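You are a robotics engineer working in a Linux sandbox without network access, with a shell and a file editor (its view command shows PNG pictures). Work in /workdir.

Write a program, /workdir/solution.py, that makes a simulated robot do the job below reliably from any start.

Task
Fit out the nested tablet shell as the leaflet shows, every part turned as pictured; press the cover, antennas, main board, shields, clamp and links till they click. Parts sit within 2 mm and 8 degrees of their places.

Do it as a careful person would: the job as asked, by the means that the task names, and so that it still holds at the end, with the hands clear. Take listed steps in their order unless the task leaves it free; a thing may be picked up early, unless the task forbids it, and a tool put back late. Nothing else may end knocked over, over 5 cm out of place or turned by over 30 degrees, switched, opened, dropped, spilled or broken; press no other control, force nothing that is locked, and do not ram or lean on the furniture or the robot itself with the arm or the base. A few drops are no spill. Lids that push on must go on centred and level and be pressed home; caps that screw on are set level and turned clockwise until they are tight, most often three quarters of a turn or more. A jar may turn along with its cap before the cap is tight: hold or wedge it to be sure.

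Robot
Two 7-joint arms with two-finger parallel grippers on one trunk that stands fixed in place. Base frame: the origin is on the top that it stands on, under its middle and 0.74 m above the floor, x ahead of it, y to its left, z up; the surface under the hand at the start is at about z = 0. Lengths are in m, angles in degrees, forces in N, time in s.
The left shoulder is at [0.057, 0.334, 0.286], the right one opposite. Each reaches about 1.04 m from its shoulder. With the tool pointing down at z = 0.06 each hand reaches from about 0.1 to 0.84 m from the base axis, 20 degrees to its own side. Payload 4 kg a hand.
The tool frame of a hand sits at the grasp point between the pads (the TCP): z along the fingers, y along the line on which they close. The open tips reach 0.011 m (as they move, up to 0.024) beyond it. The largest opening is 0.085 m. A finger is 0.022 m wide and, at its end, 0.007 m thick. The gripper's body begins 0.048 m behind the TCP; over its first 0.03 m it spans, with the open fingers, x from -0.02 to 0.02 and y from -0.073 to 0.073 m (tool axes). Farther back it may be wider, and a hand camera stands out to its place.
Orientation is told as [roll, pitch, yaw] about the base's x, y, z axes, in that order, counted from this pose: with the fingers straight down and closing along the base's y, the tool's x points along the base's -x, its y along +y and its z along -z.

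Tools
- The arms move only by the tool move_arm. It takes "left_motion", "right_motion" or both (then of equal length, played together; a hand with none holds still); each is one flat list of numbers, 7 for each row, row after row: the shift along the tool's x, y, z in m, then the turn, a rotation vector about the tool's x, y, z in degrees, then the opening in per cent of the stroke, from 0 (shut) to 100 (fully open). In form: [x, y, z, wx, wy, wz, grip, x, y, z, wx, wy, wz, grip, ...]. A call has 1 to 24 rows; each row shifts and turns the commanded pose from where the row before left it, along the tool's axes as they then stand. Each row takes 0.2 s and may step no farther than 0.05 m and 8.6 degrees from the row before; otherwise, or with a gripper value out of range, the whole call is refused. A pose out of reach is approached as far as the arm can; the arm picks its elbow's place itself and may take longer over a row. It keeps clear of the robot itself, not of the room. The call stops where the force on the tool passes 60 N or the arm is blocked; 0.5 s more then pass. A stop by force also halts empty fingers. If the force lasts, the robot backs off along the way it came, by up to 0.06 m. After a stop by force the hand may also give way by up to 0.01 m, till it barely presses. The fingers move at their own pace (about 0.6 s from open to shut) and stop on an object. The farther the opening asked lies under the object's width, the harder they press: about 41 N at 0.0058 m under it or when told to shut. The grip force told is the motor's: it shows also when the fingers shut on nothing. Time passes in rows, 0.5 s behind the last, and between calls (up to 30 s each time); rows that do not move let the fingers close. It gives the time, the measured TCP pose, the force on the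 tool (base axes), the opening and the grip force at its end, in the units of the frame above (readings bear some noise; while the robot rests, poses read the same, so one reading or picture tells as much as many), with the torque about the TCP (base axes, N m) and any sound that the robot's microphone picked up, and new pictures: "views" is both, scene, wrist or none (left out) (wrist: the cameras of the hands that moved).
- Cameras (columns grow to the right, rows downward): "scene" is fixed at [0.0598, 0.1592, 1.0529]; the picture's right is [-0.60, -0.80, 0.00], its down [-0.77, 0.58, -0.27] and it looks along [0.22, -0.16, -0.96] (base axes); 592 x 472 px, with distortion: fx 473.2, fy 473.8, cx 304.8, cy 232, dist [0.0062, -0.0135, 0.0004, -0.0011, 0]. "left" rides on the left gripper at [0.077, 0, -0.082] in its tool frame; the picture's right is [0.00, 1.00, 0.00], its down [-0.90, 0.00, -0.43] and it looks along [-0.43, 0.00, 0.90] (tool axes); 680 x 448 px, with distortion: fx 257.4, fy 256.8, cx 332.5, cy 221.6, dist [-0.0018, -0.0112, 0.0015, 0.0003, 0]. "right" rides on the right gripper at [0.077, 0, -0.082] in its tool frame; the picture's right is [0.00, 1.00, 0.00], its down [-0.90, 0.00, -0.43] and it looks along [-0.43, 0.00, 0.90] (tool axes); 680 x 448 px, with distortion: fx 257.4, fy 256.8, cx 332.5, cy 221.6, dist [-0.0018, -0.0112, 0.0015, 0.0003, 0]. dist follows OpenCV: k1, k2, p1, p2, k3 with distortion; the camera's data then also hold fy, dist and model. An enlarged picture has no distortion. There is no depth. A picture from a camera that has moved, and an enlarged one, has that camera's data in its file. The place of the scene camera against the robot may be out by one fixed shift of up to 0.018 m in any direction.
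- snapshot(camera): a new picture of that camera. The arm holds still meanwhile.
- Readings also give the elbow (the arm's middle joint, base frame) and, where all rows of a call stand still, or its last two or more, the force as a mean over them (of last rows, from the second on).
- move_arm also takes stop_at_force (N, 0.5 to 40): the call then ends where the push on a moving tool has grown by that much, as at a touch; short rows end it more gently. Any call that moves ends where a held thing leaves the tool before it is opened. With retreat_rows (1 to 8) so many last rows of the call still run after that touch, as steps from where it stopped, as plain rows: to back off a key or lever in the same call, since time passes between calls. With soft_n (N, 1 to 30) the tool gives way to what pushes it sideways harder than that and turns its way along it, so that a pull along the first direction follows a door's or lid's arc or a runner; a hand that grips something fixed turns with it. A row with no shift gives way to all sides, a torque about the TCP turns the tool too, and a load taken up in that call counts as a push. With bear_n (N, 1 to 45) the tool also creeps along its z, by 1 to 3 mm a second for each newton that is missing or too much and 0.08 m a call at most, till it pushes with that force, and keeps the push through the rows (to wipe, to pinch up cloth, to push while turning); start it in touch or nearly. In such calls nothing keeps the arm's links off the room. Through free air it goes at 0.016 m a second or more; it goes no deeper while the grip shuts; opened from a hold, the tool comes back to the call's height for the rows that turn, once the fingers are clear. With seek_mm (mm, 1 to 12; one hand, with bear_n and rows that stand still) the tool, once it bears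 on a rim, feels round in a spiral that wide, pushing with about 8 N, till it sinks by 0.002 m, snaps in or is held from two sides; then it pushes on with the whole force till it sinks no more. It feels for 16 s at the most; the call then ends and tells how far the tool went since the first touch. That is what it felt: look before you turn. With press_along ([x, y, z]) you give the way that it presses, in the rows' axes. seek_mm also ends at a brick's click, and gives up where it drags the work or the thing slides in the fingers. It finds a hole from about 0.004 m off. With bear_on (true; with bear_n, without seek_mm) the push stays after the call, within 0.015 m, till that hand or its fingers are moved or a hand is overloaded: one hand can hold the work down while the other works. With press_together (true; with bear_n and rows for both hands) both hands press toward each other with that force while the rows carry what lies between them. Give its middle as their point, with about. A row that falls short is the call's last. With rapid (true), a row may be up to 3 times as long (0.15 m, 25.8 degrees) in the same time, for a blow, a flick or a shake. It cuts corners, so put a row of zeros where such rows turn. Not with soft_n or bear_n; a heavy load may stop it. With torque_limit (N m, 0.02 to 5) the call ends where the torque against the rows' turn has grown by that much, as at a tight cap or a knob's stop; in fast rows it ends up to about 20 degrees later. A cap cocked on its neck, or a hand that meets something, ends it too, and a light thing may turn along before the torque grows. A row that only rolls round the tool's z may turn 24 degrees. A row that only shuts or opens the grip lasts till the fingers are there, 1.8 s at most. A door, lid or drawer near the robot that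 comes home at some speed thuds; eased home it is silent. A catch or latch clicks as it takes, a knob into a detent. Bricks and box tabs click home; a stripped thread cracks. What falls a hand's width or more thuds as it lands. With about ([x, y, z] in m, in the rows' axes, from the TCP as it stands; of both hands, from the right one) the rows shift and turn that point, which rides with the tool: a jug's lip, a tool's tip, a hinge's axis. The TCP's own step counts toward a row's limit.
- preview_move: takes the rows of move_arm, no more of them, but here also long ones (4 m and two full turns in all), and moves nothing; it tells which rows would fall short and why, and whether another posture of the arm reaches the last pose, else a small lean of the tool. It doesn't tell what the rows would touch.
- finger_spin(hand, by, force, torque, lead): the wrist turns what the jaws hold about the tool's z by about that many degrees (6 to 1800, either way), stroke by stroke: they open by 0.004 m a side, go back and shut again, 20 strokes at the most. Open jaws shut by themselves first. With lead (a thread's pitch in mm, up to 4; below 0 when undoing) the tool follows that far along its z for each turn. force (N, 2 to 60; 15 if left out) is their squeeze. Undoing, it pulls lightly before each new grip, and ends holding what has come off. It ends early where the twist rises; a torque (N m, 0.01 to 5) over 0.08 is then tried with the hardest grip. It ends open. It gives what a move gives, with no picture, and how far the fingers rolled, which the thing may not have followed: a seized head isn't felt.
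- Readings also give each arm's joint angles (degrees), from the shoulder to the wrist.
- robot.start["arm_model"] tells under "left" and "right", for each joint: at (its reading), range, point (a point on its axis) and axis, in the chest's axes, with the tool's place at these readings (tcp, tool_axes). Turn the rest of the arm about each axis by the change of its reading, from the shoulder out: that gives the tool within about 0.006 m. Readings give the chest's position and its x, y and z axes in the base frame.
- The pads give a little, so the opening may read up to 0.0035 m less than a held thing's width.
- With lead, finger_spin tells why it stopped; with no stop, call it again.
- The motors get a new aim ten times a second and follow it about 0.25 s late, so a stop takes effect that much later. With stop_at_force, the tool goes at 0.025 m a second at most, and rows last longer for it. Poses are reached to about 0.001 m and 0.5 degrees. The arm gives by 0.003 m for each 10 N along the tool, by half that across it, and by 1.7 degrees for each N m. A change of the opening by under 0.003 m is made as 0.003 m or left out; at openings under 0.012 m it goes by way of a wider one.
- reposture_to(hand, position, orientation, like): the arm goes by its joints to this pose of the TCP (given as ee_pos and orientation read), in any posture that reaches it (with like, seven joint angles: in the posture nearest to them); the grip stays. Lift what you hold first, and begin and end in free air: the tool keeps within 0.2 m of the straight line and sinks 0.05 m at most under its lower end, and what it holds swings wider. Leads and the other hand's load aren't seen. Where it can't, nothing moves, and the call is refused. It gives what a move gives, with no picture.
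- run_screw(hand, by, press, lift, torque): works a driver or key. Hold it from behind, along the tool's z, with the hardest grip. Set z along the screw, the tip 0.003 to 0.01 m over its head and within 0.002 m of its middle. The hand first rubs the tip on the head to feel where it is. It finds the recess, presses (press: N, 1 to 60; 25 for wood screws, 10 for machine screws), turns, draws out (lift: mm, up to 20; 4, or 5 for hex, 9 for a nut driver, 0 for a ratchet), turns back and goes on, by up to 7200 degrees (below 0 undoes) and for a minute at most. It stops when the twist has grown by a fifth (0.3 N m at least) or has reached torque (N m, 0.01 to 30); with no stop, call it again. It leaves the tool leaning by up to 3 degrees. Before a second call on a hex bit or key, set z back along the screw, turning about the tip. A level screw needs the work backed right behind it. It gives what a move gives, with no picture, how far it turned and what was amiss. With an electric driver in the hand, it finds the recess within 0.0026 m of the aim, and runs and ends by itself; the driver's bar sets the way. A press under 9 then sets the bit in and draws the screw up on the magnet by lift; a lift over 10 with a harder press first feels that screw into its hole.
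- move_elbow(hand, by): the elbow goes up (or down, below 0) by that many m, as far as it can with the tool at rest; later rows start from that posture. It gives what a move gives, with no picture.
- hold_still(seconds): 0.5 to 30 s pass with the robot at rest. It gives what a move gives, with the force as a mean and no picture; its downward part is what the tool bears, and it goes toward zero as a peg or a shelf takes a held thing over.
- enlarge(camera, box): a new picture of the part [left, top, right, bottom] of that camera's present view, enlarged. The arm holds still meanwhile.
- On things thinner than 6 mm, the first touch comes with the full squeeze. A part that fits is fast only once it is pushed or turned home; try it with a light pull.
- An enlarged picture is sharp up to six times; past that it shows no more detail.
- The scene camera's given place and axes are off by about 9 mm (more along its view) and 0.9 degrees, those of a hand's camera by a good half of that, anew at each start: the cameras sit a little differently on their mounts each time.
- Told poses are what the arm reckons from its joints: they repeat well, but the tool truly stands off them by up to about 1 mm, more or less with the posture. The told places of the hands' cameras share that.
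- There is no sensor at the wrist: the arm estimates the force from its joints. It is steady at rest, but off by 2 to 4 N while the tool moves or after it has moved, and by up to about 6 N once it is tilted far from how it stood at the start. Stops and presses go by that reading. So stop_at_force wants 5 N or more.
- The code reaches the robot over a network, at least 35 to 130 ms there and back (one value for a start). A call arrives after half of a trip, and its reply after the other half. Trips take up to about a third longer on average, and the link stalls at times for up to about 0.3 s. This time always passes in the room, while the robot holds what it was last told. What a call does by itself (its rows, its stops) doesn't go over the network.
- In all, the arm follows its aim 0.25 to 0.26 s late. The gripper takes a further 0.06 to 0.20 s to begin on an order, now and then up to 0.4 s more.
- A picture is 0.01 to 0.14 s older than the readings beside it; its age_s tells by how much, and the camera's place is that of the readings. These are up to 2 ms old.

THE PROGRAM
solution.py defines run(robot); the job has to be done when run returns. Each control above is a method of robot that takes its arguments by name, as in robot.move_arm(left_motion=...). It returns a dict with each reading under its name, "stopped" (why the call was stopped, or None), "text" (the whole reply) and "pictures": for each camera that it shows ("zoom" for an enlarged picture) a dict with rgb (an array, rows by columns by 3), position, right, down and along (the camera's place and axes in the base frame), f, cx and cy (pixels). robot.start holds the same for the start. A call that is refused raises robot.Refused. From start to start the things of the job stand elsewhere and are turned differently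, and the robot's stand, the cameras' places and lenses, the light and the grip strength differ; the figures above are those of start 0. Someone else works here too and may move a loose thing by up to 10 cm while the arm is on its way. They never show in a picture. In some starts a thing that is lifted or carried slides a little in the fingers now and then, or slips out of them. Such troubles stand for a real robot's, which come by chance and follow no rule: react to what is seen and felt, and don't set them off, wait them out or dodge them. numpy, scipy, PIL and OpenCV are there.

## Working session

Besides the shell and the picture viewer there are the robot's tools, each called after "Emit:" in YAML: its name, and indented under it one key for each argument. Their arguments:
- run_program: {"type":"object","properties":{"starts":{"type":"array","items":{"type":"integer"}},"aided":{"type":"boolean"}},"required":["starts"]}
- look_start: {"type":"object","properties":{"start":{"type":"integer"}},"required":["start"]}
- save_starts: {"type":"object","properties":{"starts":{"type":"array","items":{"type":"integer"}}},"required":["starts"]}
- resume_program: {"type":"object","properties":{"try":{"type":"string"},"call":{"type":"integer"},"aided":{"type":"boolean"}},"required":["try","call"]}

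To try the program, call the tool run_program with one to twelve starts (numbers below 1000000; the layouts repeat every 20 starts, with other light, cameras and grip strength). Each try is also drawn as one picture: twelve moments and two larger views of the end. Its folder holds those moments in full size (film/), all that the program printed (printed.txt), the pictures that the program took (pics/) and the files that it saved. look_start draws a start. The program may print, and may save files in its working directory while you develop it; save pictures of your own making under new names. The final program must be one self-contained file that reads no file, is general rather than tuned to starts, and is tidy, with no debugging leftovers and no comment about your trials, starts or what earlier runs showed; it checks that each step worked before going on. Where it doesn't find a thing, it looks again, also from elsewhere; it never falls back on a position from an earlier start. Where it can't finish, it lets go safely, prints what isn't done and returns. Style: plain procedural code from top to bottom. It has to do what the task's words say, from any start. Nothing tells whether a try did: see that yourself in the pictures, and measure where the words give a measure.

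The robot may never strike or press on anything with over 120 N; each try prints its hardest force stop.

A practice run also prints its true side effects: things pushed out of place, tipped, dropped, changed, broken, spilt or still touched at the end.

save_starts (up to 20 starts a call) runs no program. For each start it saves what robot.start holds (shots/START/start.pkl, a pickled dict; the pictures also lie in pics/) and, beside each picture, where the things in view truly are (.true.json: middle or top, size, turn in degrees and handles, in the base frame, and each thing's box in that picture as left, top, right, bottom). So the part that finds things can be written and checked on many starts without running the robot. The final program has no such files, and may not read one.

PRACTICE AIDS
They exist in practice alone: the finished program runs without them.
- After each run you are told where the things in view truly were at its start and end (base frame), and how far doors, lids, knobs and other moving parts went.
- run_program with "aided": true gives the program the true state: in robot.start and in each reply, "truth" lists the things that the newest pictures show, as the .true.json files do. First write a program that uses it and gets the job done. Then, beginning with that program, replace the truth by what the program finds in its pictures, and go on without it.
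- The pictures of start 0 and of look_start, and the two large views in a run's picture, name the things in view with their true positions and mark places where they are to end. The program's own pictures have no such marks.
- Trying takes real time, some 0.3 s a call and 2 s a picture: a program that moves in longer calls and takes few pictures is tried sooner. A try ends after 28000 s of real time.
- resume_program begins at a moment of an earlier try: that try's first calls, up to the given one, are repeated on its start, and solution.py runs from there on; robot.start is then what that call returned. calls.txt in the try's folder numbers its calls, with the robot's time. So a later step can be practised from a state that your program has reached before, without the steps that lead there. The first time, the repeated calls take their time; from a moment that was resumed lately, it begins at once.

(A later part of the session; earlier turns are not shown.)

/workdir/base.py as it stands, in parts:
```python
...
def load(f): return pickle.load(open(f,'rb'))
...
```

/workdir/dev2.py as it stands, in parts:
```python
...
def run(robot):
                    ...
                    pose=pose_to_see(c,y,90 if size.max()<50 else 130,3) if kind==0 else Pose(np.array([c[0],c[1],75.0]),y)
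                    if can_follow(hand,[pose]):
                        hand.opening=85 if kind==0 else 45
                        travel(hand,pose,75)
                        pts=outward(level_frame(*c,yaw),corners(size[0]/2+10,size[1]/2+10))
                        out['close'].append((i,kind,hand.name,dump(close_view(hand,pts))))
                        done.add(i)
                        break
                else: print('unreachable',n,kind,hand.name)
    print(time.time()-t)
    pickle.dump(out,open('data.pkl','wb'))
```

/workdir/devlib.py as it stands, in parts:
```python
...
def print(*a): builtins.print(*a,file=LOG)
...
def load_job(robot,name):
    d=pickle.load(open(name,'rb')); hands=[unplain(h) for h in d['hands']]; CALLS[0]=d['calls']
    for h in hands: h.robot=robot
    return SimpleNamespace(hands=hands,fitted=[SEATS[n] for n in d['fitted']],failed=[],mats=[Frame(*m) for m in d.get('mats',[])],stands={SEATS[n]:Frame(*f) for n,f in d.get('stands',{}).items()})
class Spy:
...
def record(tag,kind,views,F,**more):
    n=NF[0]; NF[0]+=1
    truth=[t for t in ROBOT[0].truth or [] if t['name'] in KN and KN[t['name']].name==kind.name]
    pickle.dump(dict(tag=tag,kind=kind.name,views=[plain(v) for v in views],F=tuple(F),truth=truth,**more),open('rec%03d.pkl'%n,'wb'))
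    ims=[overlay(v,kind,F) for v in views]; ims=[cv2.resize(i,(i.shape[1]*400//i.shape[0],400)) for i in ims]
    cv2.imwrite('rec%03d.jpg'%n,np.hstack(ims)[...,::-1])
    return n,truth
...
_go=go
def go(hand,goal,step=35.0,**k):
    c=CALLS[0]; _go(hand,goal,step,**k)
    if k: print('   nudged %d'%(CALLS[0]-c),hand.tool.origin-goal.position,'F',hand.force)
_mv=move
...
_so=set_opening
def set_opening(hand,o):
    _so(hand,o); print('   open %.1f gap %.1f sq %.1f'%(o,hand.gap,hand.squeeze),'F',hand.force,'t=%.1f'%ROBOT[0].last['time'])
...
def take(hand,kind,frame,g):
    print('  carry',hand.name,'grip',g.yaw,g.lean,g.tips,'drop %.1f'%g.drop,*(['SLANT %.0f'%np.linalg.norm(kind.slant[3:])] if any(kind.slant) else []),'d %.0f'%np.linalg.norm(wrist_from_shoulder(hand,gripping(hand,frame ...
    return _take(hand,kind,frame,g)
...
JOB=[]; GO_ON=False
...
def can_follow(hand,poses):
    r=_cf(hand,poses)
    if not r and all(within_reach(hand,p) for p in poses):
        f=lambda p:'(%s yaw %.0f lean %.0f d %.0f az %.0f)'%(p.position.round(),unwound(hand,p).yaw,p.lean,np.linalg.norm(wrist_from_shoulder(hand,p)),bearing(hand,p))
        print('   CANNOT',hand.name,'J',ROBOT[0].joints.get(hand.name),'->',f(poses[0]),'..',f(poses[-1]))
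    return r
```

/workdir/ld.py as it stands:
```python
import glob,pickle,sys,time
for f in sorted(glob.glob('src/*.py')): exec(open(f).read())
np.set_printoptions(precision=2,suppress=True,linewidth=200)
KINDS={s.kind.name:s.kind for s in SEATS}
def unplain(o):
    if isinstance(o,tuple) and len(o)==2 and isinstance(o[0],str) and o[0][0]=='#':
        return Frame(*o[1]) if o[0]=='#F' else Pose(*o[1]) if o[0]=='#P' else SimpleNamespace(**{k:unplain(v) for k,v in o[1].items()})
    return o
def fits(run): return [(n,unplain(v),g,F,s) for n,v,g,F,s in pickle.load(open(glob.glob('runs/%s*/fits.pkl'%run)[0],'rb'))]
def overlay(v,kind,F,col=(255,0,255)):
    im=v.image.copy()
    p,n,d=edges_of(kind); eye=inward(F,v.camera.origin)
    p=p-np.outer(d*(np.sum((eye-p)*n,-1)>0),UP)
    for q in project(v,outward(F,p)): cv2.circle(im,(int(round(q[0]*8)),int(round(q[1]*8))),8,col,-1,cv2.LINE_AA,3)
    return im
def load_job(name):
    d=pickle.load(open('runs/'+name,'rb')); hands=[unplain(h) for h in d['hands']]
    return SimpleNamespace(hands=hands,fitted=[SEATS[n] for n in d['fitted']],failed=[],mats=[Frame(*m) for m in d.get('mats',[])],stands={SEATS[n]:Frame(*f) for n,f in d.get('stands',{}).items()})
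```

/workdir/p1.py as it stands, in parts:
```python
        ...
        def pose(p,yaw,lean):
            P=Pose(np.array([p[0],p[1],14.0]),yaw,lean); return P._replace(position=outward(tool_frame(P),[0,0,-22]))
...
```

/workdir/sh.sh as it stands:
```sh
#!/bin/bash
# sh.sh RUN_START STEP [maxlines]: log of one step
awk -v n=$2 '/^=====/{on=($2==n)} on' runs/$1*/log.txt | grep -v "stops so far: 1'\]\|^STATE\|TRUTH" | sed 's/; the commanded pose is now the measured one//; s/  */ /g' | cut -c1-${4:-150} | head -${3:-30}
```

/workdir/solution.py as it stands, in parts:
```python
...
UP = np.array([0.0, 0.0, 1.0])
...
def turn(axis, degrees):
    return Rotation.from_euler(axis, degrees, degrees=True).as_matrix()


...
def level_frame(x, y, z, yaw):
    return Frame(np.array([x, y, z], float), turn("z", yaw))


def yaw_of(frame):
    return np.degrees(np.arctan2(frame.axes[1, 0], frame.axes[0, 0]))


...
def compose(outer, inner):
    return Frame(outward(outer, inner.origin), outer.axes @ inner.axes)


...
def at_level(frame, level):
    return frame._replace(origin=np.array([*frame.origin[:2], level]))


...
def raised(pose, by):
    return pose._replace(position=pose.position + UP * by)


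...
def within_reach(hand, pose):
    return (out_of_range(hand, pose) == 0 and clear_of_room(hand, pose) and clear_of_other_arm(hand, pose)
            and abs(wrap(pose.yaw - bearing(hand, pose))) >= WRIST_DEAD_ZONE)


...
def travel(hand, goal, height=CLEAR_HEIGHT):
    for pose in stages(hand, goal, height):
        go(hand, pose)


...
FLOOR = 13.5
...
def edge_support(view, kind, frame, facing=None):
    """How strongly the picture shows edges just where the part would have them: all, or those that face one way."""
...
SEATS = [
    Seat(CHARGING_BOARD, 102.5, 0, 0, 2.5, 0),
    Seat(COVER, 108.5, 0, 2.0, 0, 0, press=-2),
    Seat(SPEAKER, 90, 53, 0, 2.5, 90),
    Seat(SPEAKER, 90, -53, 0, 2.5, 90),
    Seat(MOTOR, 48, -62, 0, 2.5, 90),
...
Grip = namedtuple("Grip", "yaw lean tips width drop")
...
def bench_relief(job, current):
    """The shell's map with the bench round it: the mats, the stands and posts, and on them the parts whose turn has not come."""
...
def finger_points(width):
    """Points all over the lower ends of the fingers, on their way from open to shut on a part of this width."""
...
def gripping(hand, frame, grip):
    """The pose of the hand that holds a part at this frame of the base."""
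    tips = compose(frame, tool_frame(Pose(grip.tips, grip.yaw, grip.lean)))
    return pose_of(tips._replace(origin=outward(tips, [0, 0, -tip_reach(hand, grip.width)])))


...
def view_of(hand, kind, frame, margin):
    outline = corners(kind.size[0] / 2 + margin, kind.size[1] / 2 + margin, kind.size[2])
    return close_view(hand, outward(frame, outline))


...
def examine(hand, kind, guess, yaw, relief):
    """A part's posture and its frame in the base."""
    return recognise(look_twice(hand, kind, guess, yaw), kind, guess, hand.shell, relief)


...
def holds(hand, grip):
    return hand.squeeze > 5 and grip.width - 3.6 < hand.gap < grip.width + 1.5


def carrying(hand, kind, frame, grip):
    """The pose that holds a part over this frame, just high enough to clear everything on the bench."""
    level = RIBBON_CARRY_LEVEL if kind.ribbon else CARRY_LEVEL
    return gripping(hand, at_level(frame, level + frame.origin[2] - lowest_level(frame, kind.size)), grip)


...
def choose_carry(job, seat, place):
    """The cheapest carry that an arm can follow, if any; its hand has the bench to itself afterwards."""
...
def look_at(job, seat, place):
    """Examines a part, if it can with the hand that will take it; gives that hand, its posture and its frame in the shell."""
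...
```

```bash
cd /workdir && cat > exp/flat2.py <<'EOF'
def run(robot):
    robot=Spy(robot); job=load_job(robot,'/workdir/runs/056_start241/j00.pkl'); JOB[:]=[job]
    seat=SEATS[0]; kind=seat.kind
    job.relief,job.failed,job.slides,job.attempts,job.heading=bench_relief(job,seat),[],[],Counter(),None
    hand,_,place=look_at(job,seat,job.stands[seat])
    carry=choose_carry(job,seat,place); hand=carry.hand
    grip=take(hand,kind,compose(hand.shell,carry.start),carry.grip)
    goal=compose(hand.shell,level_frame(120,125,-FLOOR+1.5,0))
    go(hand,carrying(hand,kind,goal,grip),step=18)
    go(hand,gripping(hand,goal,grip),step=6)
    set_opening(hand,50); go(hand,raised(hand.pose,60))
    frame=at_level(goal,0); yaw=grip.yaw
    def st(tag,pose,f0): print('    %s z %.2f F %.1f gap %.1f sq %.1f'%(tag,hand.tool.origin[2]-pose.position[2],hand.force[2]-f0,hand.gap,hand.squeeze))
    trials=[('fit',0,0,0.6,7),('fit',0,0,1.2,9),('close',0,0,0.6,8),('close',0,0,5,10),('close',0,-25,5,1.5),('close',0,-25,1,6),
            ('close',90,0,5,1.5),('close',90,0,1,6),('closeoff',90,0,5,1.5),('closeoff',90,0,1,6),('fit',0,-20,0.8,7),('close',90,-25,5,2)]
    for method,cl,lean,under,deep in trials:
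      try:
        _,frame=examine(hand,kind,frame,yaw_of(frame)+yaw,job.relief)
        width=44.0 if cl==0 else 25.0
        best=None
        for y in (yaw+cl,yaw+cl+180):
            al=turn('z',y)[:,0]
            tips=al*(-np.sign(lean)*11*np.cos(np.radians(lean))*(1 if lean else 0))*-1*0+UP*11*abs(np.sin(np.radians(lean)))
            if lean: tips=tips+al*(-11*np.cos(np.radians(lean)) if lean>0 else 11*np.cos(np.radians(lean)))*(-1)
            if method=='closeoff': tips=tips+np.array([0,17.0,0])
            g=Grip(y,lean,tips,width,0)
            low=(finger_points(width)@turn('y',lean).T@turn('z',y).T+tips); low=low[low[:,2].argmin()]
            if within_reach(hand,gripping(hand,frame,g)) and best is None: best=g; print('   low',low)
        if best is None: print('unreachable',method,cl,lean); continue
        g=best; pose=gripping(hand,frame,g)
        print('TRIAL',method,cl,lean,under,deep)
        hand.opening=width+5
        travel(hand,raised(pose,10),60.)
        _go(hand,raised(pose,3.5),step=3,across=0.4,upward=0.6); f0=hand.force[2]
        if method=='fit':
            _mv(hand,raised(pose,-1.0),step=1.2); st('down',pose,f0)
            _so(hand,width+0.4); st('centre',pose,f0)
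            _so(hand,width+4); _mv(hand,raised(pose,4.5),step=2); _so(hand,width-under); st('up',pose,f0)
            for d in (0,2,4,deep): _mv(hand,raised(pose,-d),step=1.2); st('press %.0f'%d,pose,f0)
        else:
            _mv(hand,raised(pose,-deep),step=1.2); st('down',pose,f0)
            _so(hand,width-under); st('closed',pose,f0)
        r=_mv(hand,raised(pose,25),step=3); st('lifted',pose,f0)
        v=view_of(hand,kind,at_level(frame,hand.tool.origin[2]-pose.position[2]),12)
        n,_=record('lift',kind,[v],at_level(frame,hand.tool.origin[2]-pose.position[2]))
        print('   RESULT#%d'%n,r,'support up %.2f down %.2f'%(max(edge_support(v,kind,at_level(frame,hand.tool.origin[2]-pose.position[2]+d)) for d in (-2,-1,0,1,2)),edge_support(v,kind,frame)))
        _mv(hand,raised(pose,1.5),step=6)
        _so(hand,width+6); _go(hand,raised(pose,50))
      except Exception: print(traceback.format_exc())
EOF
cat src/*.py devlib.py exp/flat2.py > solution.py; python3 -c "
import pickle;print(pickle.load(open('runs/056_start241/j00.pkl','rb'))['calls'])"
```

```text
107
```

```bash
cd /workdir && python3 - <<'EOF'
s=open('exp/flat2.py').read()
a=s.index("            tips=al*"); b=s.index("            if method=='closeoff'")
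s=s[:a]+"            tips=-turn('z',y)@turn('y',lean)@[11*np.sign(lean),0,0]\n"+s[b:]
open('exp/flat2.py','w').write(s)
EOF
cat src/*.py devlib.py exp/flat2.py > solution.py
```

```text
(no output)
```

Emit:
resume_program:
  try: "056_start241"
  call: 107
  aided: true

```text
start 241: the program ran to its end; ended at 245 s after 120 calls; force stops 0; side effects: none; picture: runs/058_start241/film.png
truly, at the start (base frame, m): kitted charging board middle [0.366, -0.322, 0.015], turned 72.0 degrees; vibration motor middle [0.226, -0.143, 0.016], turned -108.0 degrees; headphone jack middle [0.206, -0.203, 0.016], turned 164.0 degrees; volume key block middle [0.227, -0.292, 0.016], turned -22.0 degrees; rear camera middle [0.193, 0.344, 0.016], turned -77.0 degrees; front camera middle [0.182, 0.427, 0.016], turned -91.0 degrees; battery cell middle [0.336, -0.174, 0.015], turned -106.0 degrees; speaker box middle [0.279, -0.128, 0.016], turned -105.0 degrees; battery cell middle [0.296, -0.291, 0.015], turned -110.0 degrees; speaker box middle [0.263, -0.186, 0.016], turned -16.0 degrees; port cover middle [0.241, -0.24, 0.015], turned -111.0 degrees; ribbon clamp middle [0.225, 0.471, 0.016], turned -87.0 degrees; main board middle [0.33, 0.351, 0.015], turned -81.0 degrees; large shield middle [0.35, 0.43, 0.012], turned 7.0 degrees; small shield middle [0.342, 0.497, 0.012], turned -86.0 degrees; antenna middle [0.244, 0.336, 0.016], turned -80.0 degrees
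truly, at the end (base frame, m): kitted charging board middle [0.395, -0.041, 0.002], turned 90.0 degrees; vibration motor middle [0.226, -0.143, 0.016], turned -108.0 degrees; headphone jack middle [0.206, -0.203, 0.016], turned 164.0 degrees; volume key block middle [0.227, -0.292, 0.016], turned -22.0 degrees; rear camera middle [0.193, 0.344, 0.016], turned -77.0 degrees; front camera middle [0.182, 0.427, 0.016], turned -91.0 degrees; battery cell middle [0.336, -0.174, 0.015], turned -106.0 degrees; speaker box middle [0.279, -0.128, 0.016], turned -105.0 degrees; battery cell middle [0.296, -0.291, 0.015], turned -110.0 degrees; speaker box middle [0.263, -0.186, 0.016], turned -16.0 degrees; port cover middle [0.241, -0.24, 0.015], turned -111.0 degrees; ribbon clamp middle [0.225, 0.471, 0.016], turned -87.0 degrees; main board middle [0.33, 0.351, 0.015], turned -81.0 degrees; large shield middle [0.35, 0.43, 0.012], turned 7.0 degrees; small shield middle [0.342, 0.497, 0.012], turned -86.0 degrees; antenna middle [0.244, 0.336, 0.016], turned -80.0 degrees
```

```bash
cd /workdir && cat runs/058_start241/log.txt | cut -c1-170 | grep -v "^   nudged\|^ *File\|^    [a-z_]*(\|\^\^" | head -120
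```

```text
   exam#0 r sup 0.98/1  [401.8  95.3] z 13.0 yaw -18 tilt 0.0 moved 0.7 | true [0.2 0.  0.5] tilt 0 yaw 72.0
  carry right grip 0 0 [ 0.   0.  -1.2] drop 4.0 d 309
   conf#1 sup 0.84 [-0.44  0.12]
   push [ 0.2   0.33 -0.41] F [ 0.5 -0.9  0.2]
   open 39.0 gap 44.1 sq 26.3 F [0.6 0.2 0.4] t=171.0
   open 50.0 gap 49.9 sq 0.0 F [2.9 0.2 0.2] t=182.8
   exam#2 r sup 0.91/1  [120.3 125.3] z 0.0 yaw -0 tilt 0.0 moved 0.4 | true [-0.4 -0.5  0.5] tilt 0 yaw 90.0
unreachable fit 0 0
   exam#3 r sup 0.90/1  [120.5 125.3] z 0.0 yaw -0 tilt 0.0 moved 0.3 | true [-0.5 -0.2  0.5] tilt 0 yaw 90.0
unreachable fit 0 0
   exam#4 r sup 0.90/1  [120.5 125.3] z 0.0 yaw -0 tilt 0.0 moved 0.1 | true [-0.4 -0.3  0.5] tilt 0 yaw 90.0
unreachable close 0 0
   exam#5 r sup 0.90/1  [120.2 125.1] z 0.0 yaw -0 tilt 0.0 moved 0.3 | true [-0.3 -0.5  0.5] tilt 0 yaw 90.0
unreachable close 0 0
   exam#6 r sup 0.89/1  [120.3 125.2] z 0.0 yaw -0 tilt 0.0 moved 0.1 | true [-0.3 -0.4  0.5] tilt 0 yaw 90.0
unreachable close 0 -25
   exam#7 r sup 0.91/1  [120.2 125.1] z 0.0 yaw -0 tilt 0.0 moved 0.2 | true [-0.3 -0.6  0.5] tilt 0 yaw 90.0
unreachable close 0 -25
   exam#8 r sup 0.90/1  [120.3 125.2] z 0.0 yaw -0 tilt 0.0 moved 0.2 | true [-0.4 -0.5  0.5] tilt 0 yaw 90.0
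unreachable close 90 0
   exam#9 r sup 0.89/1  [120.4 125.2] z 0.0 yaw -0 tilt 0.0 moved 0.1 | true [-0.3 -0.4  0.5] tilt 0 yaw 90.0
unreachable close 90 0
   exam#10 r sup 0.91/1  [120.6 125.1] z 0.0 yaw -0 tilt 0.0 moved 0.2 | true [-0.3 -0.2  0.5] tilt 0 yaw 90.0
unreachable closeoff 90 0
   exam#11 r sup 0.87/1  [120.2 125.2] z 0.0 yaw -0 tilt 0.0 moved 0.4 | true [-0.4 -0.6  0.5] tilt 0 yaw 90.0
unreachable closeoff 90 0
   exam#12 r sup 0.91/1  [120.5 125.4] z 0.0 yaw -0 tilt 0.0 moved 0.4 | true [-0.5 -0.2  0.5] tilt 0 yaw 90.0
unreachable fit 0 -20
   exam#13 r sup 0.88/1  [120.3 125.3] z 0.0 yaw -0 tilt 0.0 moved 0.3 | true [-0.4 -0.5  0.5] tilt 0 yaw 90.0
unreachable close 90 -25
```

```bash
cd /workdir && sed -i 's/level_frame(120,125,/level_frame(70,-140,/' exp/flat2.py && cat src/*.py devlib.py exp/flat2.py > solution.py
```

```text
(no output)
```

Emit:
resume_program:
  try: "056_start241"
  call: 107
  aided: true

```text
start 241: the program crashed; ended at 176 s after 21 calls; force stops 0; side effects: none; picture: runs/059_start241/film.png
truly, at the start (base frame, m): kitted charging board middle [0.366, -0.322, 0.015], turned 72.0 degrees; vibration motor middle [0.226, -0.143, 0.016], turned -108.0 degrees; headphone jack middle [0.206, -0.203, 0.016], turned 164.0 degrees; volume key block middle [0.227, -0.292, 0.016], turned -22.0 degrees; rear camera middle [0.193, 0.344, 0.016], turned -77.0 degrees; front camera middle [0.182, 0.427, 0.016], turned -91.0 degrees; battery cell middle [0.336, -0.174, 0.015], turned -106.0 degrees; speaker box middle [0.279, -0.128, 0.016], turned -105.0 degrees; battery cell middle [0.296, -0.291, 0.015], turned -110.0 degrees; speaker box middle [0.263, -0.186, 0.016], turned -16.0 degrees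; port cover middle [0.241, -0.24, 0.015], turned -111.0 degrees; ribbon clamp middle [0.225, 0.471, 0.016], turned -87.0 degrees; main board middle [0.33, 0.351, 0.015], turned -81.0 degrees; large shield middle [0.35, 0.43, 0.012], turned 7.0 degrees; small shield middle [0.342, 0.497, 0.012], turned -86.0 degrees; antenna middle [0.244, 0.336, 0.016], turned -80.0 degrees
truly, at the end (base frame, m): kitted charging board middle [0.235, -0.189, 0.014], turned 63.0 degrees; vibration motor middle [0.226, -0.143, 0.016], turned -108.0 degrees; headphone jack middle [0.206, -0.203, 0.016], turned 164.0 degrees; volume key block middle [0.227, -0.292, 0.016], turned -22.0 degrees; rear camera middle [0.193, 0.344, 0.016], turned -77.0 degrees; front camera middle [0.182, 0.427, 0.016], turned -91.0 degrees; battery cell middle [0.336, -0.174, 0.015], turned -106.0 degrees; speaker box middle [0.279, -0.128, 0.016], turned -105.0 degrees; battery cell middle [0.296, -0.291, 0.015], turned -110.0 degrees; speaker box middle [0.263, -0.186, 0.016], turned -16.0 degrees; port cover middle [0.241, -0.24, 0.015], turned -111.0 degrees; ribbon clamp middle [0.225, 0.471, 0.016], turned -87.0 degrees; main board middle [0.33, 0.351, 0.015], turned -81.0 degrees; large shield middle [0.35, 0.43, 0.012], turned 7.0 degrees; small shield middle [0.342, 0.497, 0.012], turned -86.0 degrees; antenna middle [0.244, 0.336, 0.016], turned -80.0 degrees
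Traceback (most recent call last):
  File "solution.py", line 2090, in run
    go(hand,carrying(hand,kind,goal,grip),step=18)
    ~~^^^^^^^^^^^^^^^^^^^^^^^^^^^^^^^^^^^^^^^^^^^^
  File "solution.py", line 1943, in go
    c=CALLS[0]; _go(hand,goal,step,**k)
                ~~~^^^^^^^^^^^^^^^^^^^^
  File "solution.py", line 281, in go
    raise Trouble(f"the {hand.name} hand did not get through ({stopped or 'something holds it back'})")
<run_path>.Trouble: the right hand did not get through (stopped in row 12 (right hand): the held thing left the tool; the commanded pose is now the measured one)
```

```bash
cd /workdir && cat runs/059_start241/log.txt | cut -c1-170 | grep -v "^   nudged\|^ *File\|^    [a-z_]*(\|\^\^\|low" | head -130
```

```text
   exam#0 r sup 0.98/1  [401.7  95.3] z 13.0 yaw -18 tilt 0.0 moved 0.7 | true [0.2 0.  0.5] tilt 0 yaw 72.0
  carry right grip 0 0 [ 0.   0.  -1.2] drop 4.0 d 309
   conf#1 sup 0.78 [-0.35  0.21]
   push [0.28 0.07 0.49] F [0.3 1.2 1.6]
   open 39.0 gap 44.1 sq 26.3 F [0.8 1.1 1.3] t=170.3
   ## 128 move_arm t=176 ['stopped in row 12 (right hand): the held thing left the tool; the commanded pose is now the measured one']
```

Emit:
resume_program:
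  try: "056_start241"
  call: 107
  aided: true

```text
start 241: the program ran to its end; ended at 438 s after 277 calls; force stops 1, the hardest at 60 N; side effects: none; picture: runs/060_start241/film.png
truly, at the start (base frame, m): kitted charging board middle [0.366, -0.322, 0.015], turned 72.0 degrees; vibration motor middle [0.226, -0.143, 0.016], turned -108.0 degrees; headphone jack middle [0.206, -0.203, 0.016], turned 164.0 degrees; volume key block middle [0.227, -0.292, 0.016], turned -22.0 degrees; rear camera middle [0.193, 0.344, 0.016], turned -77.0 degrees; front camera middle [0.182, 0.427, 0.016], turned -91.0 degrees; battery cell middle [0.336, -0.174, 0.015], turned -106.0 degrees; speaker box middle [0.279, -0.128, 0.016], turned -105.0 degrees; battery cell middle [0.296, -0.291, 0.015], turned -110.0 degrees; speaker box middle [0.263, -0.186, 0.016], turned -16.0 degrees; port cover middle [0.241, -0.24, 0.015], turned -111.0 degrees; ribbon clamp middle [0.225, 0.471, 0.016], turned -87.0 degrees; main board middle [0.33, 0.351, 0.015], turned -81.0 degrees; large shield middle [0.35, 0.43, 0.012], turned 7.0 degrees; small shield middle [0.342, 0.497, 0.012], turned -86.0 degrees; antenna middle [0.244, 0.336, 0.016], turned -80.0 degrees
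truly, at the end (base frame, m): kitted charging board middle [0.131, 0.015, 0.002], turned 91.0 degrees; vibration motor middle [0.226, -0.143, 0.016], turned -108.0 degrees; headphone jack middle [0.206, -0.203, 0.016], turned 164.0 degrees; volume key block middle [0.227, -0.292, 0.016], turned -22.0 degrees; rear camera middle [0.193, 0.344, 0.016], turned -77.0 degrees; front camera middle [0.182, 0.427, 0.016], turned -91.0 degrees; battery cell middle [0.336, -0.174, 0.015], turned -106.0 degrees; speaker box middle [0.279, -0.128, 0.016], turned -105.0 degrees; battery cell middle [0.296, -0.291, 0.015], turned -110.0 degrees; speaker box middle [0.263, -0.186, 0.016], turned -16.0 degrees; port cover middle [0.241, -0.24, 0.015], turned -111.0 degrees; ribbon clamp middle [0.225, 0.471, 0.016], turned -87.0 degrees; main board middle [0.33, 0.351, 0.015], turned -81.0 degrees; large shield middle [0.35, 0.43, 0.012], turned 7.0 degrees; small shield middle [0.342, 0.497, 0.012], turned -86.0 degrees; antenna middle [0.244, 0.336, 0.016], turned -80.0 degrees
```

```bash
cd /workdir && cat runs/060_start241/log.txt | cut -c1-170 | grep -v "^   nudged\|^ *File\|^    [a-z_]*(\|\^\^\|low" | head -130
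```

```text
   exam#0 r sup 0.98/1  [401.6  95.4] z 13.0 yaw -18 tilt 0.0 moved 0.7 | true [ 0.1 -0.1  0.5] tilt 0 yaw 72.0
  carry right grip 0 0 [ 0.   0.  -1.2] drop 4.0 d 309
   conf#1 sup 0.79 [-0.18 -0.02]
   push [0.29 0.22 0.39] F [-0.4  0.6  1.2]
   open 39.0 gap 44.1 sq 26.1 F [-0.4  0.6  1.4] t=170.3
   open 50.0 gap 49.9 sq 0.1 F [0.3 0.1 1.3] t=184.4
   exam#2 r sup 0.91/1  [  68.9 -140.5] z 0.0 yaw -0 tilt 0.0 moved 1.2 | true [0.4 0.4 0.5] tilt 0 yaw 89.0
TRIAL fit 0 0 0.6 7
    down z -0.41 F 0.5 gap 49.1 sq 0.1
    centre z 0.19 F 1.8 gap 44.1 sq 0.5
    up z 4.39 F -0.2 gap 43.3 sq 0.0
    press 0 z 0.79 F 2.6 gap 43.3 sq 1.1
    press 2 z 0.59 F 4.8 gap 43.3 sq 1.2
    press 4 z 0.19 F 9.5 gap 43.7 sq 1.7
    press 7 z -0.01 F 18.4 gap 44.1 sq 3.5
    lifted z 25.19 F -1.5 gap 43.3 sq 0.1
   RESULT#3 None support up 0.33 down 0.58
   exam#4 r sup 0.92/1  [  69.  -139.7] z 0.0 yaw 0 tilt 0.0 moved 0.9 | true [ 0.6 -0.5  0.5] tilt 0 yaw 90.0
TRIAL fit 0 0 1.2 9
    down z -0.81 F -0.5 gap 49.1 sq 0.1
    centre z -0.01 F 2.0 gap 44.5 sq 0.0
    up z 4.09 F -1.0 gap 43.3 sq 0.1
    press 0 z 0.89 F 0.8 gap 43.7 sq 0.8
    press 2 z 0.09 F 4.0 gap 43.7 sq 1.8
    press 4 z 0.09 F 9.2 gap 43.7 sq 2.0
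   ## 179 move_arm t=234 ['stopped in row 5 (right hand): the force on the tool passed its limit at 60 N (the readings are from after the stop); the commanded pose is now
    press 9 z 2.29 F 5.8 gap 40.2 sq 0.7
    lifted z 22.99 F -2.4 gap 42.9 sq 0.0
   RESULT#5 None support up 0.33 down 0.71
   exam#6 r sup 0.90/1  [  69.1 -139.6] z 0.0 yaw 0 tilt 0.0 moved 0.0 | true [0.5 0.6 0.5] tilt 0 yaw 90.0
TRIAL close 0 0 0.6 8
    down z -1.11 F 19.4 gap 49.9 sq 3.5
    closed z 0.49 F 21.9 gap 41.7 sq 7.6
   ## 199 move_arm t=256 ['stopped in row 6 (right hand): the held thing left the tool; the commanded pose is now the measured one']
    lifted z 8.49 F -0.4 gap 44.1 sq 0.1
   RESULT#7 stopped in row 6 (right hand): the held thing left the tool; the commanded pose is now the measured one support up 0.36 down 0.64
   exam#8 r sup 0.93/1  [  68.9 -139.4] z 0.0 yaw 0 tilt 0.0 moved 0.3 | true [0.3 0.4 0.5] tilt 0 yaw 90.0
TRIAL close 0 0 5 10
    down z -0.71 F 24.2 gap 47.6 sq 7.1
    closed z 2.39 F 31.8 gap 38.6 sq 7.4
   ## 218 move_arm t=276 ['stopped in row 7 (right hand): the held thing left the tool; the commanded pose is now the measured one']
    lifted z 9.29 F -1.1 gap 40.2 sq 0.0
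   RESULT#9 stopped in row 7 (right hand): the held thing left the tool; the commanded pose is now the measured one support up 0.32 down 0.51
   exam#10 r sup 0.94/1  [  68.6 -140.4] z 0.0 yaw 1 tilt 0.0 moved 1.1 | true [0.3 0.1 0.5] tilt 0 yaw 91.0
TRIAL close 0 -25 5 1.5
    down z -0.90 F 2.4 gap 49.1 sq 0.3
    closed z 0.20 F 2.3 gap 44.1 sq 24.6
    lifted z 25.10 F -0.8 gap 44.1 sq 25.1
   RESULT#11 None support up 0.70 down 0.16
   exam#12 r sup 0.92/1  [  68.1 -140.1] z 0.0 yaw 1 tilt 0.0 moved 0.5 | true [-0.  -0.4  0.5] tilt 0 yaw 91.0
TRIAL close 0 -25 1 6
    down z -0.60 F 12.1 gap 49.5 sq 0.5
    closed z -0.10 F 13.6 gap 44.5 sq 5.1
   ## 258 move_arm t=316 ['stopped in row 4 (right hand): the held thing left the tool; the commanded pose is now the measured one']
    lifted z 4.10 F -0.2 gap 42.9 sq 0.0
   RESULT#13 stopped in row 4 (right hand): the held thing left the tool; the commanded pose is now the measured one support up 0.39 down 0.44
   exam#14 r sup 0.92/1  [  68.2 -138.4] z 0.0 yaw 1 tilt 0.0 moved 1.7 | true [ 0.3 -0.3  0.5] tilt 0 yaw 91.0
TRIAL close 90 0 5 1.5
    down z 0.22 F 4.4 gap 30.8 sq 0.0
    closed z 0.92 F 5.0 gap 19.9 sq 1.7
    lifted z 24.52 F -2.5 gap 19.5 sq 0.1
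   RESULT#15 None support up 0.30 down 0.33
   exam#16 r sup 0.91/1  [  66.4 -138.6] z 0.0 yaw 1 tilt 0.0 moved 1.7 | true [ 0.5 -0.   0.5] tilt 0 yaw 91.0
TRIAL close 90 0 1 6
    down z -0.28 F 15.4 gap 30.8 sq 2.1
    closed z 0.32 F 17.9 gap 24.2 sq 1.4
    lifted z 24.92 F 0.9 gap 23.8 sq 0.1
   RESULT#17 None support up 0.32 down 0.44
   exam#18 r sup 0.92/1  [  65.8 -138.8] z 0.0 yaw 1 tilt 0.0 moved 0.6 | true [0.7 0.4 0.5] tilt 0 yaw 91.0
TRIAL closeoff 90 0 5 1.5
    down z -0.18 F 1.6 gap 29.6 sq 0.2
    closed z 2.12 F 9.0 gap 17.2 sq 1.3
    lifted z 24.92 F -2.2 gap 19.9 sq 0.1
   RESULT#19 None support up 0.34 down 0.58
   exam#20 r sup 0.93/1  [  65.  -138.7] z 0.0 yaw 1 tilt 0.0 moved 0.8 | true [-0.4  0.5  0.5] tilt 0 yaw 91.0
TRIAL closeoff 90 0 1 6
    down z -0.38 F 14.6 gap 30.4 sq 1.2
    closed z 0.72 F 14.7 gap 28.1 sq 2.0
   ## 340 move_arm t=397 ['stopped in row 5 (right hand): the held thing left the tool; the commanded pose is now the measured one']
    lifted z 6.62 F -1.6 gap 25.4 sq 0.0
   RESULT#21 stopped in row 5 (right hand): the held thing left the tool; the commanded pose is now the measured one support up 0.52 down 0.63
   exam#22 r sup 0.91/1  [  64.3 -138.6] z 0.0 yaw 2 tilt 0.0 moved 0.7 | true [-0.5 -0.2  0.5] tilt 0 yaw 92.0
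TRIAL fit 0 -20 0.8 7
    down z -0.55 F 0.4 gap 49.1 sq 0.2
    centre z 0.05 F 2.0 gap 44.5 sq 0.4
    up z 4.45 F -0.4 gap 43.7 sq 0.0
    press 0 z 0.25 F 0.8 gap 44.1 sq 1.7
    press 2 z 0.25 F 4.3 gap 44.1 sq 1.6
    press 4 z 0.25 F 9.1 gap 44.1 sq 1.2
    press 7 z 0.15 F 16.7 gap 44.5 sq 2.7
    lifted z 24.65 F -2.0 gap 44.1 sq 1.5
   RESULT#23 None support up 0.69 down 0.21
   exam#24 r sup 0.93/1  [  64.4 -139. ] z 0.0 yaw 1 tilt 0.0 moved 0.3 | true [-0.1 -0.1  0.5] tilt 0 yaw 91.0
TRIAL close 90 -25 5 2
   ## 384 move_arm t=438 ["right hand out of reach, approached as far as the arm can: row 7 (row 7: the arm would meet the robot's body; short by 0.011 m and 5.0 degrees)
Traceback (most recent call last):
<run_path>.Trouble: the right hand did not get through (out of reach)
```

```bash
cd /workdir && cat > exp/flat3.py <<'EOF'
def run(robot):
    robot=Spy(robot); job=load_job(robot,'/workdir/runs/056_start241/j00.pkl'); JOB[:]=[job]
    seat=SEATS[0]; kind=seat.kind
    job.relief,job.failed,job.slides,job.attempts,job.heading=bench_relief(job,seat),[],[],Counter(),None
    hand,_,place=look_at(job,seat,job.stands[seat])
    carry=choose_carry(job,seat,place); hand=carry.hand
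    grip=take(hand,kind,compose(hand.shell,carry.start),carry.grip)
    goal=compose(hand.shell,level_frame(70,-125,-FLOOR+1.5,0))
    go(hand,carrying(hand,kind,goal,grip),step=18)
    go(hand,gripping(hand,goal,grip),step=6)
    set_opening(hand,50); go(hand,raised(hand.pose,60))
    frame=at_level(goal,0); yaw=grip.yaw
    def st(tag,pose,f0): return ' | %s z %.2f F %.1f gap %.1f sq %.1f'%(tag,hand.tool.origin[2]-pose.position[2],hand.force[2]-f0,hand.gap,hand.squeeze)
    trials=[(-10,1.5,0),(-15,1.5,0),(-20,1.5,0),(-25,1.5,0),(-30,1.5,0),(-35,1.5,0),(10,1.5,0),(15,1.5,0),(20,1.5,0),(25,1.5,0),(-25,0,0),(-25,0.7,0),(-20,0.7,0),(-25,1.5,7),(-25,1.5,-7),(-20,2.5,0),(-15,0.7,0),(-25,-0.4,0)]
    for lean,deep,off in trials:
      try:
        _,frame=examine(hand,kind,frame,yaw_of(frame)+yaw,job.relief)
        width=44.0; best=None
        for y in (yaw,yaw+180):
            g=Grip(y,lean,-turn('z',y)@turn('y',lean)@[11*np.sign(lean),0,0]+[off,0,0],width,0)
            if best is None and can_follow(hand,[gripping(hand,frame,g)]): best=g
        if best is None: print('unreachable',lean); continue
        g=best; pose=gripping(hand,frame,g); line='TRIAL %d %.1f %d yaw %d'%(lean,deep,off,g.yaw)
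        hand.opening=width+6
        travel(hand,raised(pose,10),60.)
        _go(hand,raised(pose,7),step=4,across=0.6,upward=0.8); f0=hand.force[2]
        _mv(hand,raised(pose,-deep),step=2); line+=st('down',pose,f0)
        _so(hand,width-5); line+=st('closed',pose,f0); z0=hand.tool.origin[2]
        if holds(hand,g):
            r=_mv(hand,raised(pose,100),step=6); line+=st('lifted',pose,f0)
            up=at_level(frame,hand.tool.origin[2]-z0); v=view_of(hand,kind,up,12)
            n,_=record('lift',kind,[v],up)
            line+=' #%d %s sup %.2f tilt %s'%(n,'LOST' if r else '',edge_support(v,kind,up),[t['tilt'] for t in robot.truth if 'charging' in t['name']])
            _mv(hand,raised(pose,1.5),step=6)
        else: _mv(hand,raised(pose,4),step=6)
        print(line)
        _so(hand,width+6); _go(hand,raised(pose,50))
      except Exception: print(traceback.format_exc())
EOF
cat src/*.py devlib.py exp/flat3.py > solution.py
```

```text
(no output)
```

Emit:
resume_program:
  try: "056_start241"
  call: 107
  aided: true

```text
start 241: the program ran to its end; ended at 449 s after 310 calls; force stops 0; side effects: none; picture: runs/061_start241/film.png
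truly, at the start (base frame, m): kitted charging board middle [0.366, -0.322, 0.015], turned 72.0 degrees; vibration motor middle [0.226, -0.143, 0.016], turned -108.0 degrees; headphone jack middle [0.206, -0.203, 0.016], turned 164.0 degrees; volume key block middle [0.227, -0.292, 0.016], turned -22.0 degrees; rear camera middle [0.193, 0.344, 0.016], turned -77.0 degrees; front camera middle [0.182, 0.427, 0.016], turned -91.0 degrees; battery cell middle [0.336, -0.174, 0.015], turned -106.0 degrees; speaker box middle [0.279, -0.128, 0.016], turned -105.0 degrees; battery cell middle [0.296, -0.291, 0.015], turned -110.0 degrees; speaker box middle [0.263, -0.186, 0.016], turned -16.0 degrees; port cover middle [0.241, -0.24, 0.015], turned -111.0 degrees; ribbon clamp middle [0.225, 0.471, 0.016], turned -87.0 degrees; main board middle [0.33, 0.351, 0.015], turned -81.0 degrees; large shield middle [0.35, 0.43, 0.012], turned 7.0 degrees; small shield middle [0.342, 0.497, 0.012], turned -86.0 degrees; antenna middle [0.244, 0.336, 0.016], turned -80.0 degrees
truly, at the end (base frame, m): kitted charging board middle [0.154, 0.007, 0.002], turned 93.0 degrees; vibration motor middle [0.226, -0.143, 0.016], turned -108.0 degrees; headphone jack middle [0.206, -0.203, 0.016], turned 164.0 degrees; volume key block middle [0.227, -0.292, 0.016], turned -22.0 degrees; rear camera middle [0.193, 0.344, 0.016], turned -77.0 degrees; front camera middle [0.182, 0.427, 0.016], turned -91.0 degrees; battery cell middle [0.336, -0.174, 0.015], turned -106.0 degrees; speaker box middle [0.279, -0.128, 0.016], turned -105.0 degrees; battery cell middle [0.296, -0.291, 0.015], turned -110.0 degrees; speaker box middle [0.263, -0.186, 0.016], turned -16.0 degrees; port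 cover middle [0.241, -0.24, 0.015], turned -111.0 degrees; ribbon clamp middle [0.225, 0.471, 0.016], turned -87.0 degrees; main board middle [0.33, 0.351, 0.015], turned -81.0 degrees; large shield middle [0.35, 0.43, 0.012], turned 7.0 degrees; small shield middle [0.342, 0.497, 0.012], turned -86.0 degrees; antenna middle [0.244, 0.336, 0.016], turned -80.0 degrees
```

```bash
cd /workdir && cat runs/061_start241/log.txt | cut -c1-200 | grep -v "^   nudged\|^ *File\|^    [a-z_]*(\|\^\^\|low\|exam" | head -60
```

```text
  carry right grip 0 0 [ 0.   0.  -1.2] drop 4.0 d 309
   conf#1 sup 0.83 [-0.45  0.  ]
   push [0.1  0.15 0.09] F [0.2 0.5 1.4]
   open 39.0 gap 44.1 sq 26.0 F [0.1 0.6 1.7] t=170.2
   open 50.0 gap 49.9 sq 0.1 F [-2.8 -0.2  1.2] t=184.2
TRIAL -10 1.5 0 yaw 0 | down z 1.91 F 8.5 gap 50.3 sq 1.1 | closed z 2.11 F 5.3 gap 40.2 sq 2.3
TRIAL -15 1.5 0 yaw 0 | down z -0.61 F 4.0 gap 49.9 sq 0.1 | closed z 0.09 F 5.8 gap 44.1 sq 21.7 | lifted z 100.19 F 0.4 gap 44.1 sq 21.2 #4  sup 0.57 tilt [0]
TRIAL -20 1.5 0 yaw 0 | down z 1.95 F 7.6 gap 50.3 sq 0.6 | closed z 1.85 F 7.5 gap 40.6 sq 2.6
TRIAL -25 1.5 0 yaw 0 | down z -0.20 F 4.2 gap 50.3 sq 0.0 | closed z 0.30 F 3.9 gap 44.1 sq 21.4 | lifted z 100.40 F -2.5 gap 44.1 sq 21.0 #7  sup 0.57 tilt [0]
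TRIAL -30 1.5 0 yaw 0 | down z -0.66 F 3.2 gap 49.9 sq 0.0 | closed z 0.34 F 6.6 gap 44.1 sq 24.9 | lifted z 100.74 F -1.2 gap 44.1 sq 24.4 #9  sup 0.57 tilt [0]
TRIAL -35 1.5 0 yaw 0 | down z -0.44 F 1.6 gap 50.3 sq 0.0 | closed z 0.16 F 5.8 gap 44.1 sq 26.4 | lifted z 100.16 F -0.9 gap 44.1 sq 25.7 #11  sup 0.58 tilt [2]
unreachable 10
unreachable 15
unreachable 20
unreachable 25
TRIAL -25 0.0 0 yaw 0 | down z 0.00 F 1.7 gap 49.9 sq 0.0 | closed z 0.20 F 0.3 gap 44.1 sq 21.1 | lifted z 99.60 F 0.2 gap 44.1 sq 21.4 #17  sup 0.63 tilt [0]
   ## 315 move_arm t=369 ['stopped in row 1 (right hand): the held thing left the tool; the commanded pose is now the measured one']
TRIAL -25 0.7 0 yaw 0 | down z 1.50 F 5.6 gap 50.3 sq 0.1 | closed z 2.20 F 1.3 gap 38.6 sq 0.0
TRIAL -20 0.7 0 yaw 0 | down z 1.75 F 5.0 gap 50.7 sq 0.6 | closed z 3.15 F 7.0 gap 39.4 sq 2.5
TRIAL -25 1.5 7 yaw 0 | down z 1.70 F 8.5 gap 50.7 sq 1.5 | closed z 3.30 F 9.1 gap 39.8 sq 2.5
Traceback (most recent call last):
<run_path>.Trouble: the right hand did not get through (something holds it back)

Traceback (most recent call last):
<run_path>.Trouble: the right hand did not get through (something holds it back)

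Traceback (most recent call last):
<run_path>.Trouble: the right hand did not get through (something holds it back)

Traceback (most recent call last):
<run_path>.Trouble: the right hand did not get through (something holds it back)
```

```bash
cd /workdir && cat ds.py s54.py s55.py; ls runs/056_start245/over*.pkl | wc -l; ./sh.sh 056_start245 4 70
```

```text
# labelled exam records of a run
from ld import *
import re
KN={'kitted charging board':CHARGING_BOARD,'vibration motor':MOTOR,'headphone jack':JACK,'volume key block':KEYS,'rear camera':REAR_CAMERA,'front camera':FRONT_CAMERA,'battery cell':CELL,'speaker box':SPEAKER,'port cover':COVER,'ribbon clamp':CLAMP,'main board':MAIN_BOARD,'large shield':LARGE_SHIELD,'small shield':SMALL_SHIELD,'antenna':ANTENNA,'battery link':LINK}
def exams(run):
    for f in sorted(glob.glob('runs/%s*/log.txt'%run)):
        d=f[:-7]
        for blk in open(f).read().split('===== ')[1:]:
            n=int(blk.split()[0]); blk=blk.split('RECHECK')[0]
            for m in re.finditer(r'exam#(\d+) \w sup (-?[\d.]+|-inf)',blk): yield d,n,int(m.group(1)),float(m.group(2))
def load_exam(d,n,k):
    r=pickle.load(open(d+'rec%03d.pkl'%k,'rb')); views=[unplain(v) for v in r['views']]; guess=Frame(*r['guess']); shell=Frame(*r['shell'])
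    T=[(np.array(t['centre'])*1000,t) for t in r['truth']]
    T=[(np.linalg.norm((c-guess.origin)[:2]),c,t) for c,t in T]
    t=min(T,key=lambda x:x[0],default=None)
    return SimpleNamespace(views=views,guess=guess,shell=shell,F=Frame(*r['F']),true=t,kind=SEATS[n].kind,seat=SEATS[n])
@lru_cache(maxsize=4)
def state(d,n):
    job=load_job(d[5:]+'j%02d.pkl'%n); return job,bench_relief(job,SEATS[n])
from ld import *
d,k=sys.argv[1],int(sys.argv[2]); P=np.array([float(a) for a in sys.argv[3:6]])
r=pickle.load(open('runs/%s/over%02d.pkl'%(d,k),'rb')); h,v,m,hf=r['pics'][0]; h,v=unplain(h),unplain(v)
im=v.image.copy(); q=project(v,P); print(inward(h.shell,P),q,im.shape)
crop=cv2.getRectSubPix(im,(110,110),tuple(map(float,q))); crop=cv2.resize(crop,(im.shape[0],im.shape[0]),interpolation=cv2.INTER_CUBIC)
cv2.imwrite('v/o.jpg',np.hstack([im,crop])[...,::-1])
exec(open('ds.py').read())
P=np.array([186,-159,5.]); ims=[]
for k in (8,9,10,11,12,17,19):
    d=pickle.load(open('runs/056_start245/over%02d.pkl'%k,'rb')); pics=[(unplain(h),unplain(v),m,hf) for h,v,m,hf in d['pics']]
    h,v,m,hf=pics[0]
    if np.abs(P-m)[:2].max()>hf+20: continue
    ims.append(cv2.resize(cv2.getRectSubPix(v.image,(70,70),tuple(map(float,project(v,P+[0,0,6])))),(280,280),interpolation=cv2.INTER_CUBIC))
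    for n,shape in enumerate(postures(MOTOR)):
        s,F=spot_parts(v,shape,level_frame(*P,0),6,MAT,1)[0]; G,sup=fit_part(v,shape,F,2.0,7.0)
        top=[round(float(t[0]),2) for t in spot_parts(v,shape,level_frame(*m[:2],5,0),hf+20,MAT,6)]
        print(k,n,'spot %.2f sup %.2f col %.2f vag %.2f'%(s,sup,colour_miss(v,shape,G),vagueness([v],shape,G)),G.origin-P,round(yaw_of(G)),top)
cv2.imwrite('v/o.jpg',np.hstack(ims)[...,::-1])
85
===== 4 motor
 exam#19 l sup 0.94/1 [ 230.3 -134. ] z 13.0 yaw 90 tilt 0.0 moved 0.5
 carry left grip 90 0 [0. 4. 1.6] drop 1.2 d 555
 conf#20 sup 0.88 [-0. -0.18]
 nudged 1 [-0.22 0.04 -0.1 ] F [-0.3 0.2 3.4]
 push [ 0.18 0.04 -0.6 ] F [-0.1 -0.1 4. ]
 open 7.0 gap 11.7 sq 23.3 F [-0.1 -0.1 4.2] t=405.4
 ## 353 move_arm t=408 ['stopped in row 3 (left hand): the held thing left the tool']
the left hand did not get through (stopped in row 3 (left hand): the held thing left the tool); trying again
 over#8 left at 189 -114 z 114
 over#9 left at 119 -184 z 133
 over#10 left at 259 -184 z 133
 over#11 left at 259 -44 z 133
 over#12 left at 119 -44 z 133
 over#13 left at -400 -110 z 230
 over#14 left at -400 80 z 190
 over#15 right at -200 -110 z 190
 over#16 right at -200 80 z 190
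 over#17 right at 0 -110 z 190
 over#18 right at 0 80 z 190
 over#19 left at 200 -110 z 190
 over#20 left at 200 80 z 190
 over#21 left at 400 -110 z 190
 over#22 right at 400 80 z 190
 exam#21 r sup 0.86/222 NONE [-94.1 82.4] z -35.2 yaw 95 tilt 32.5 moved 19.6
the motor is not there; looking elsewhere
 exam#22 r sup 0.98/213 SIDE [89.1 53.8] z 19.0 yaw 180 tilt 0.0 moved 2.3
 elbow reposture_to right [-1.9, 15.3, 30.0, 57.9, -8.3, 108.6, 28.0] -> [-18.4, 14.8, 3.5, 57.1, -0.6, 108.1, 21.5] t=567 
 exam#23 l sup 0.86/15 [89.7 52. ] z 11.7 yaw 180 tilt 0.0 moved 1.9
 carry left grip 270 0 [0. 0. 8.] drop 0.0 d 508
 conf#24 sup 0.64 [2.56 1.96]
 nudged 1 [ 0.19 0.14 -0.1 ] F [-1. -0.1 2.8]
 push [-0.21 0.04 0.1 ] F [-1.3 1.4 2.7]
 open -0.0 gap 0.0 sq 37.5 F [-1.3 1.5 2.7] t=583.3
the fingers did not close on the motor; trying again
 over#23 left at 91 53 z 114
 over#24 left at 21 -17 z 133
 elbow reposture_to left [-40.2, 17.4, -31.6, 55.8, 9.6, 109.2, 12.5] -> [-20.5, 14.9, 0.4, 56.9, 0.2, 108.4, 21.0] t=609 
 over#25 left at 161 -17 z 133
 over#26 left at 161 123 z 133
 over#27 left at 21 123 z 133
 over#28 left at -400 -110 z 230
 over#29 left at -400 80 z 190
 over#30 right at -200 -110 z 190
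 over#31 right at -200 80 z 190
 over#32 right at 0 -110 z 190
 over#33 right at 0 80 z 190
 over#34 left at 200 -110 z 190
 over#35 left at 200 80 z 190
 over#36 left at 400 -110 z 190
 over#37 right at 400 80 z 190
 exam#25 r sup 0.80/169 SIDE [89.3 51.8] z 18.0 yaw 180 tilt 0.0 moved 3.4
 carry right grip 270 0 [0. 0. 8.] drop 0.0 d 422
 conf#26 sup 0.77 [-0.76 1.5 ]
 nudged 1 [-0.4 -0.55 -0.39] F [-1.7 0.4 -1.8]
 push [-0.4 0.05 0.91] F [-0.9 0.6 -1.1]
 open -0.0 gap 0.0 sq 36.4 F [-0.5 0.2 -1.3] t=757.8
the fingers did not close on the motor; trying again
 over#38 right at 89 52 z 114
 exam#27 r sup 0.88/156 NONE [ 3.9 75.5] z 7.3 yaw 95 tilt 26.3 moved 7.7
the motor is not there; looking elsewhere
 elbow reposture_to right [-41.7, 17.3, -34.0, 56.3, 10.3, 108.8, 12.2] -> [-21.5, 14.8, -1.1, 57.1, 0.4, 108.1, 20.5] t=790 
 over#39 right at 19 -18 z 133
 over#40 right at 159 -18 z 133
 over#41 right at 159 122 z 133
 over#42 right at 19 122 z 133
 exam#28 r sup 0.97/157 SIDE [89.7 51.5] z 16.6 yaw -180 tilt 0.0 moved 2.6
 carry right grip 90 0 [0. 0. 8.] drop 0.0 d 421
 conf#29 sup 0.59 [ 0.51 -0.41]
 nudged 4 [-0.16 -0.05 0.21] F [ 0.3 -0.1 -0.3]
```

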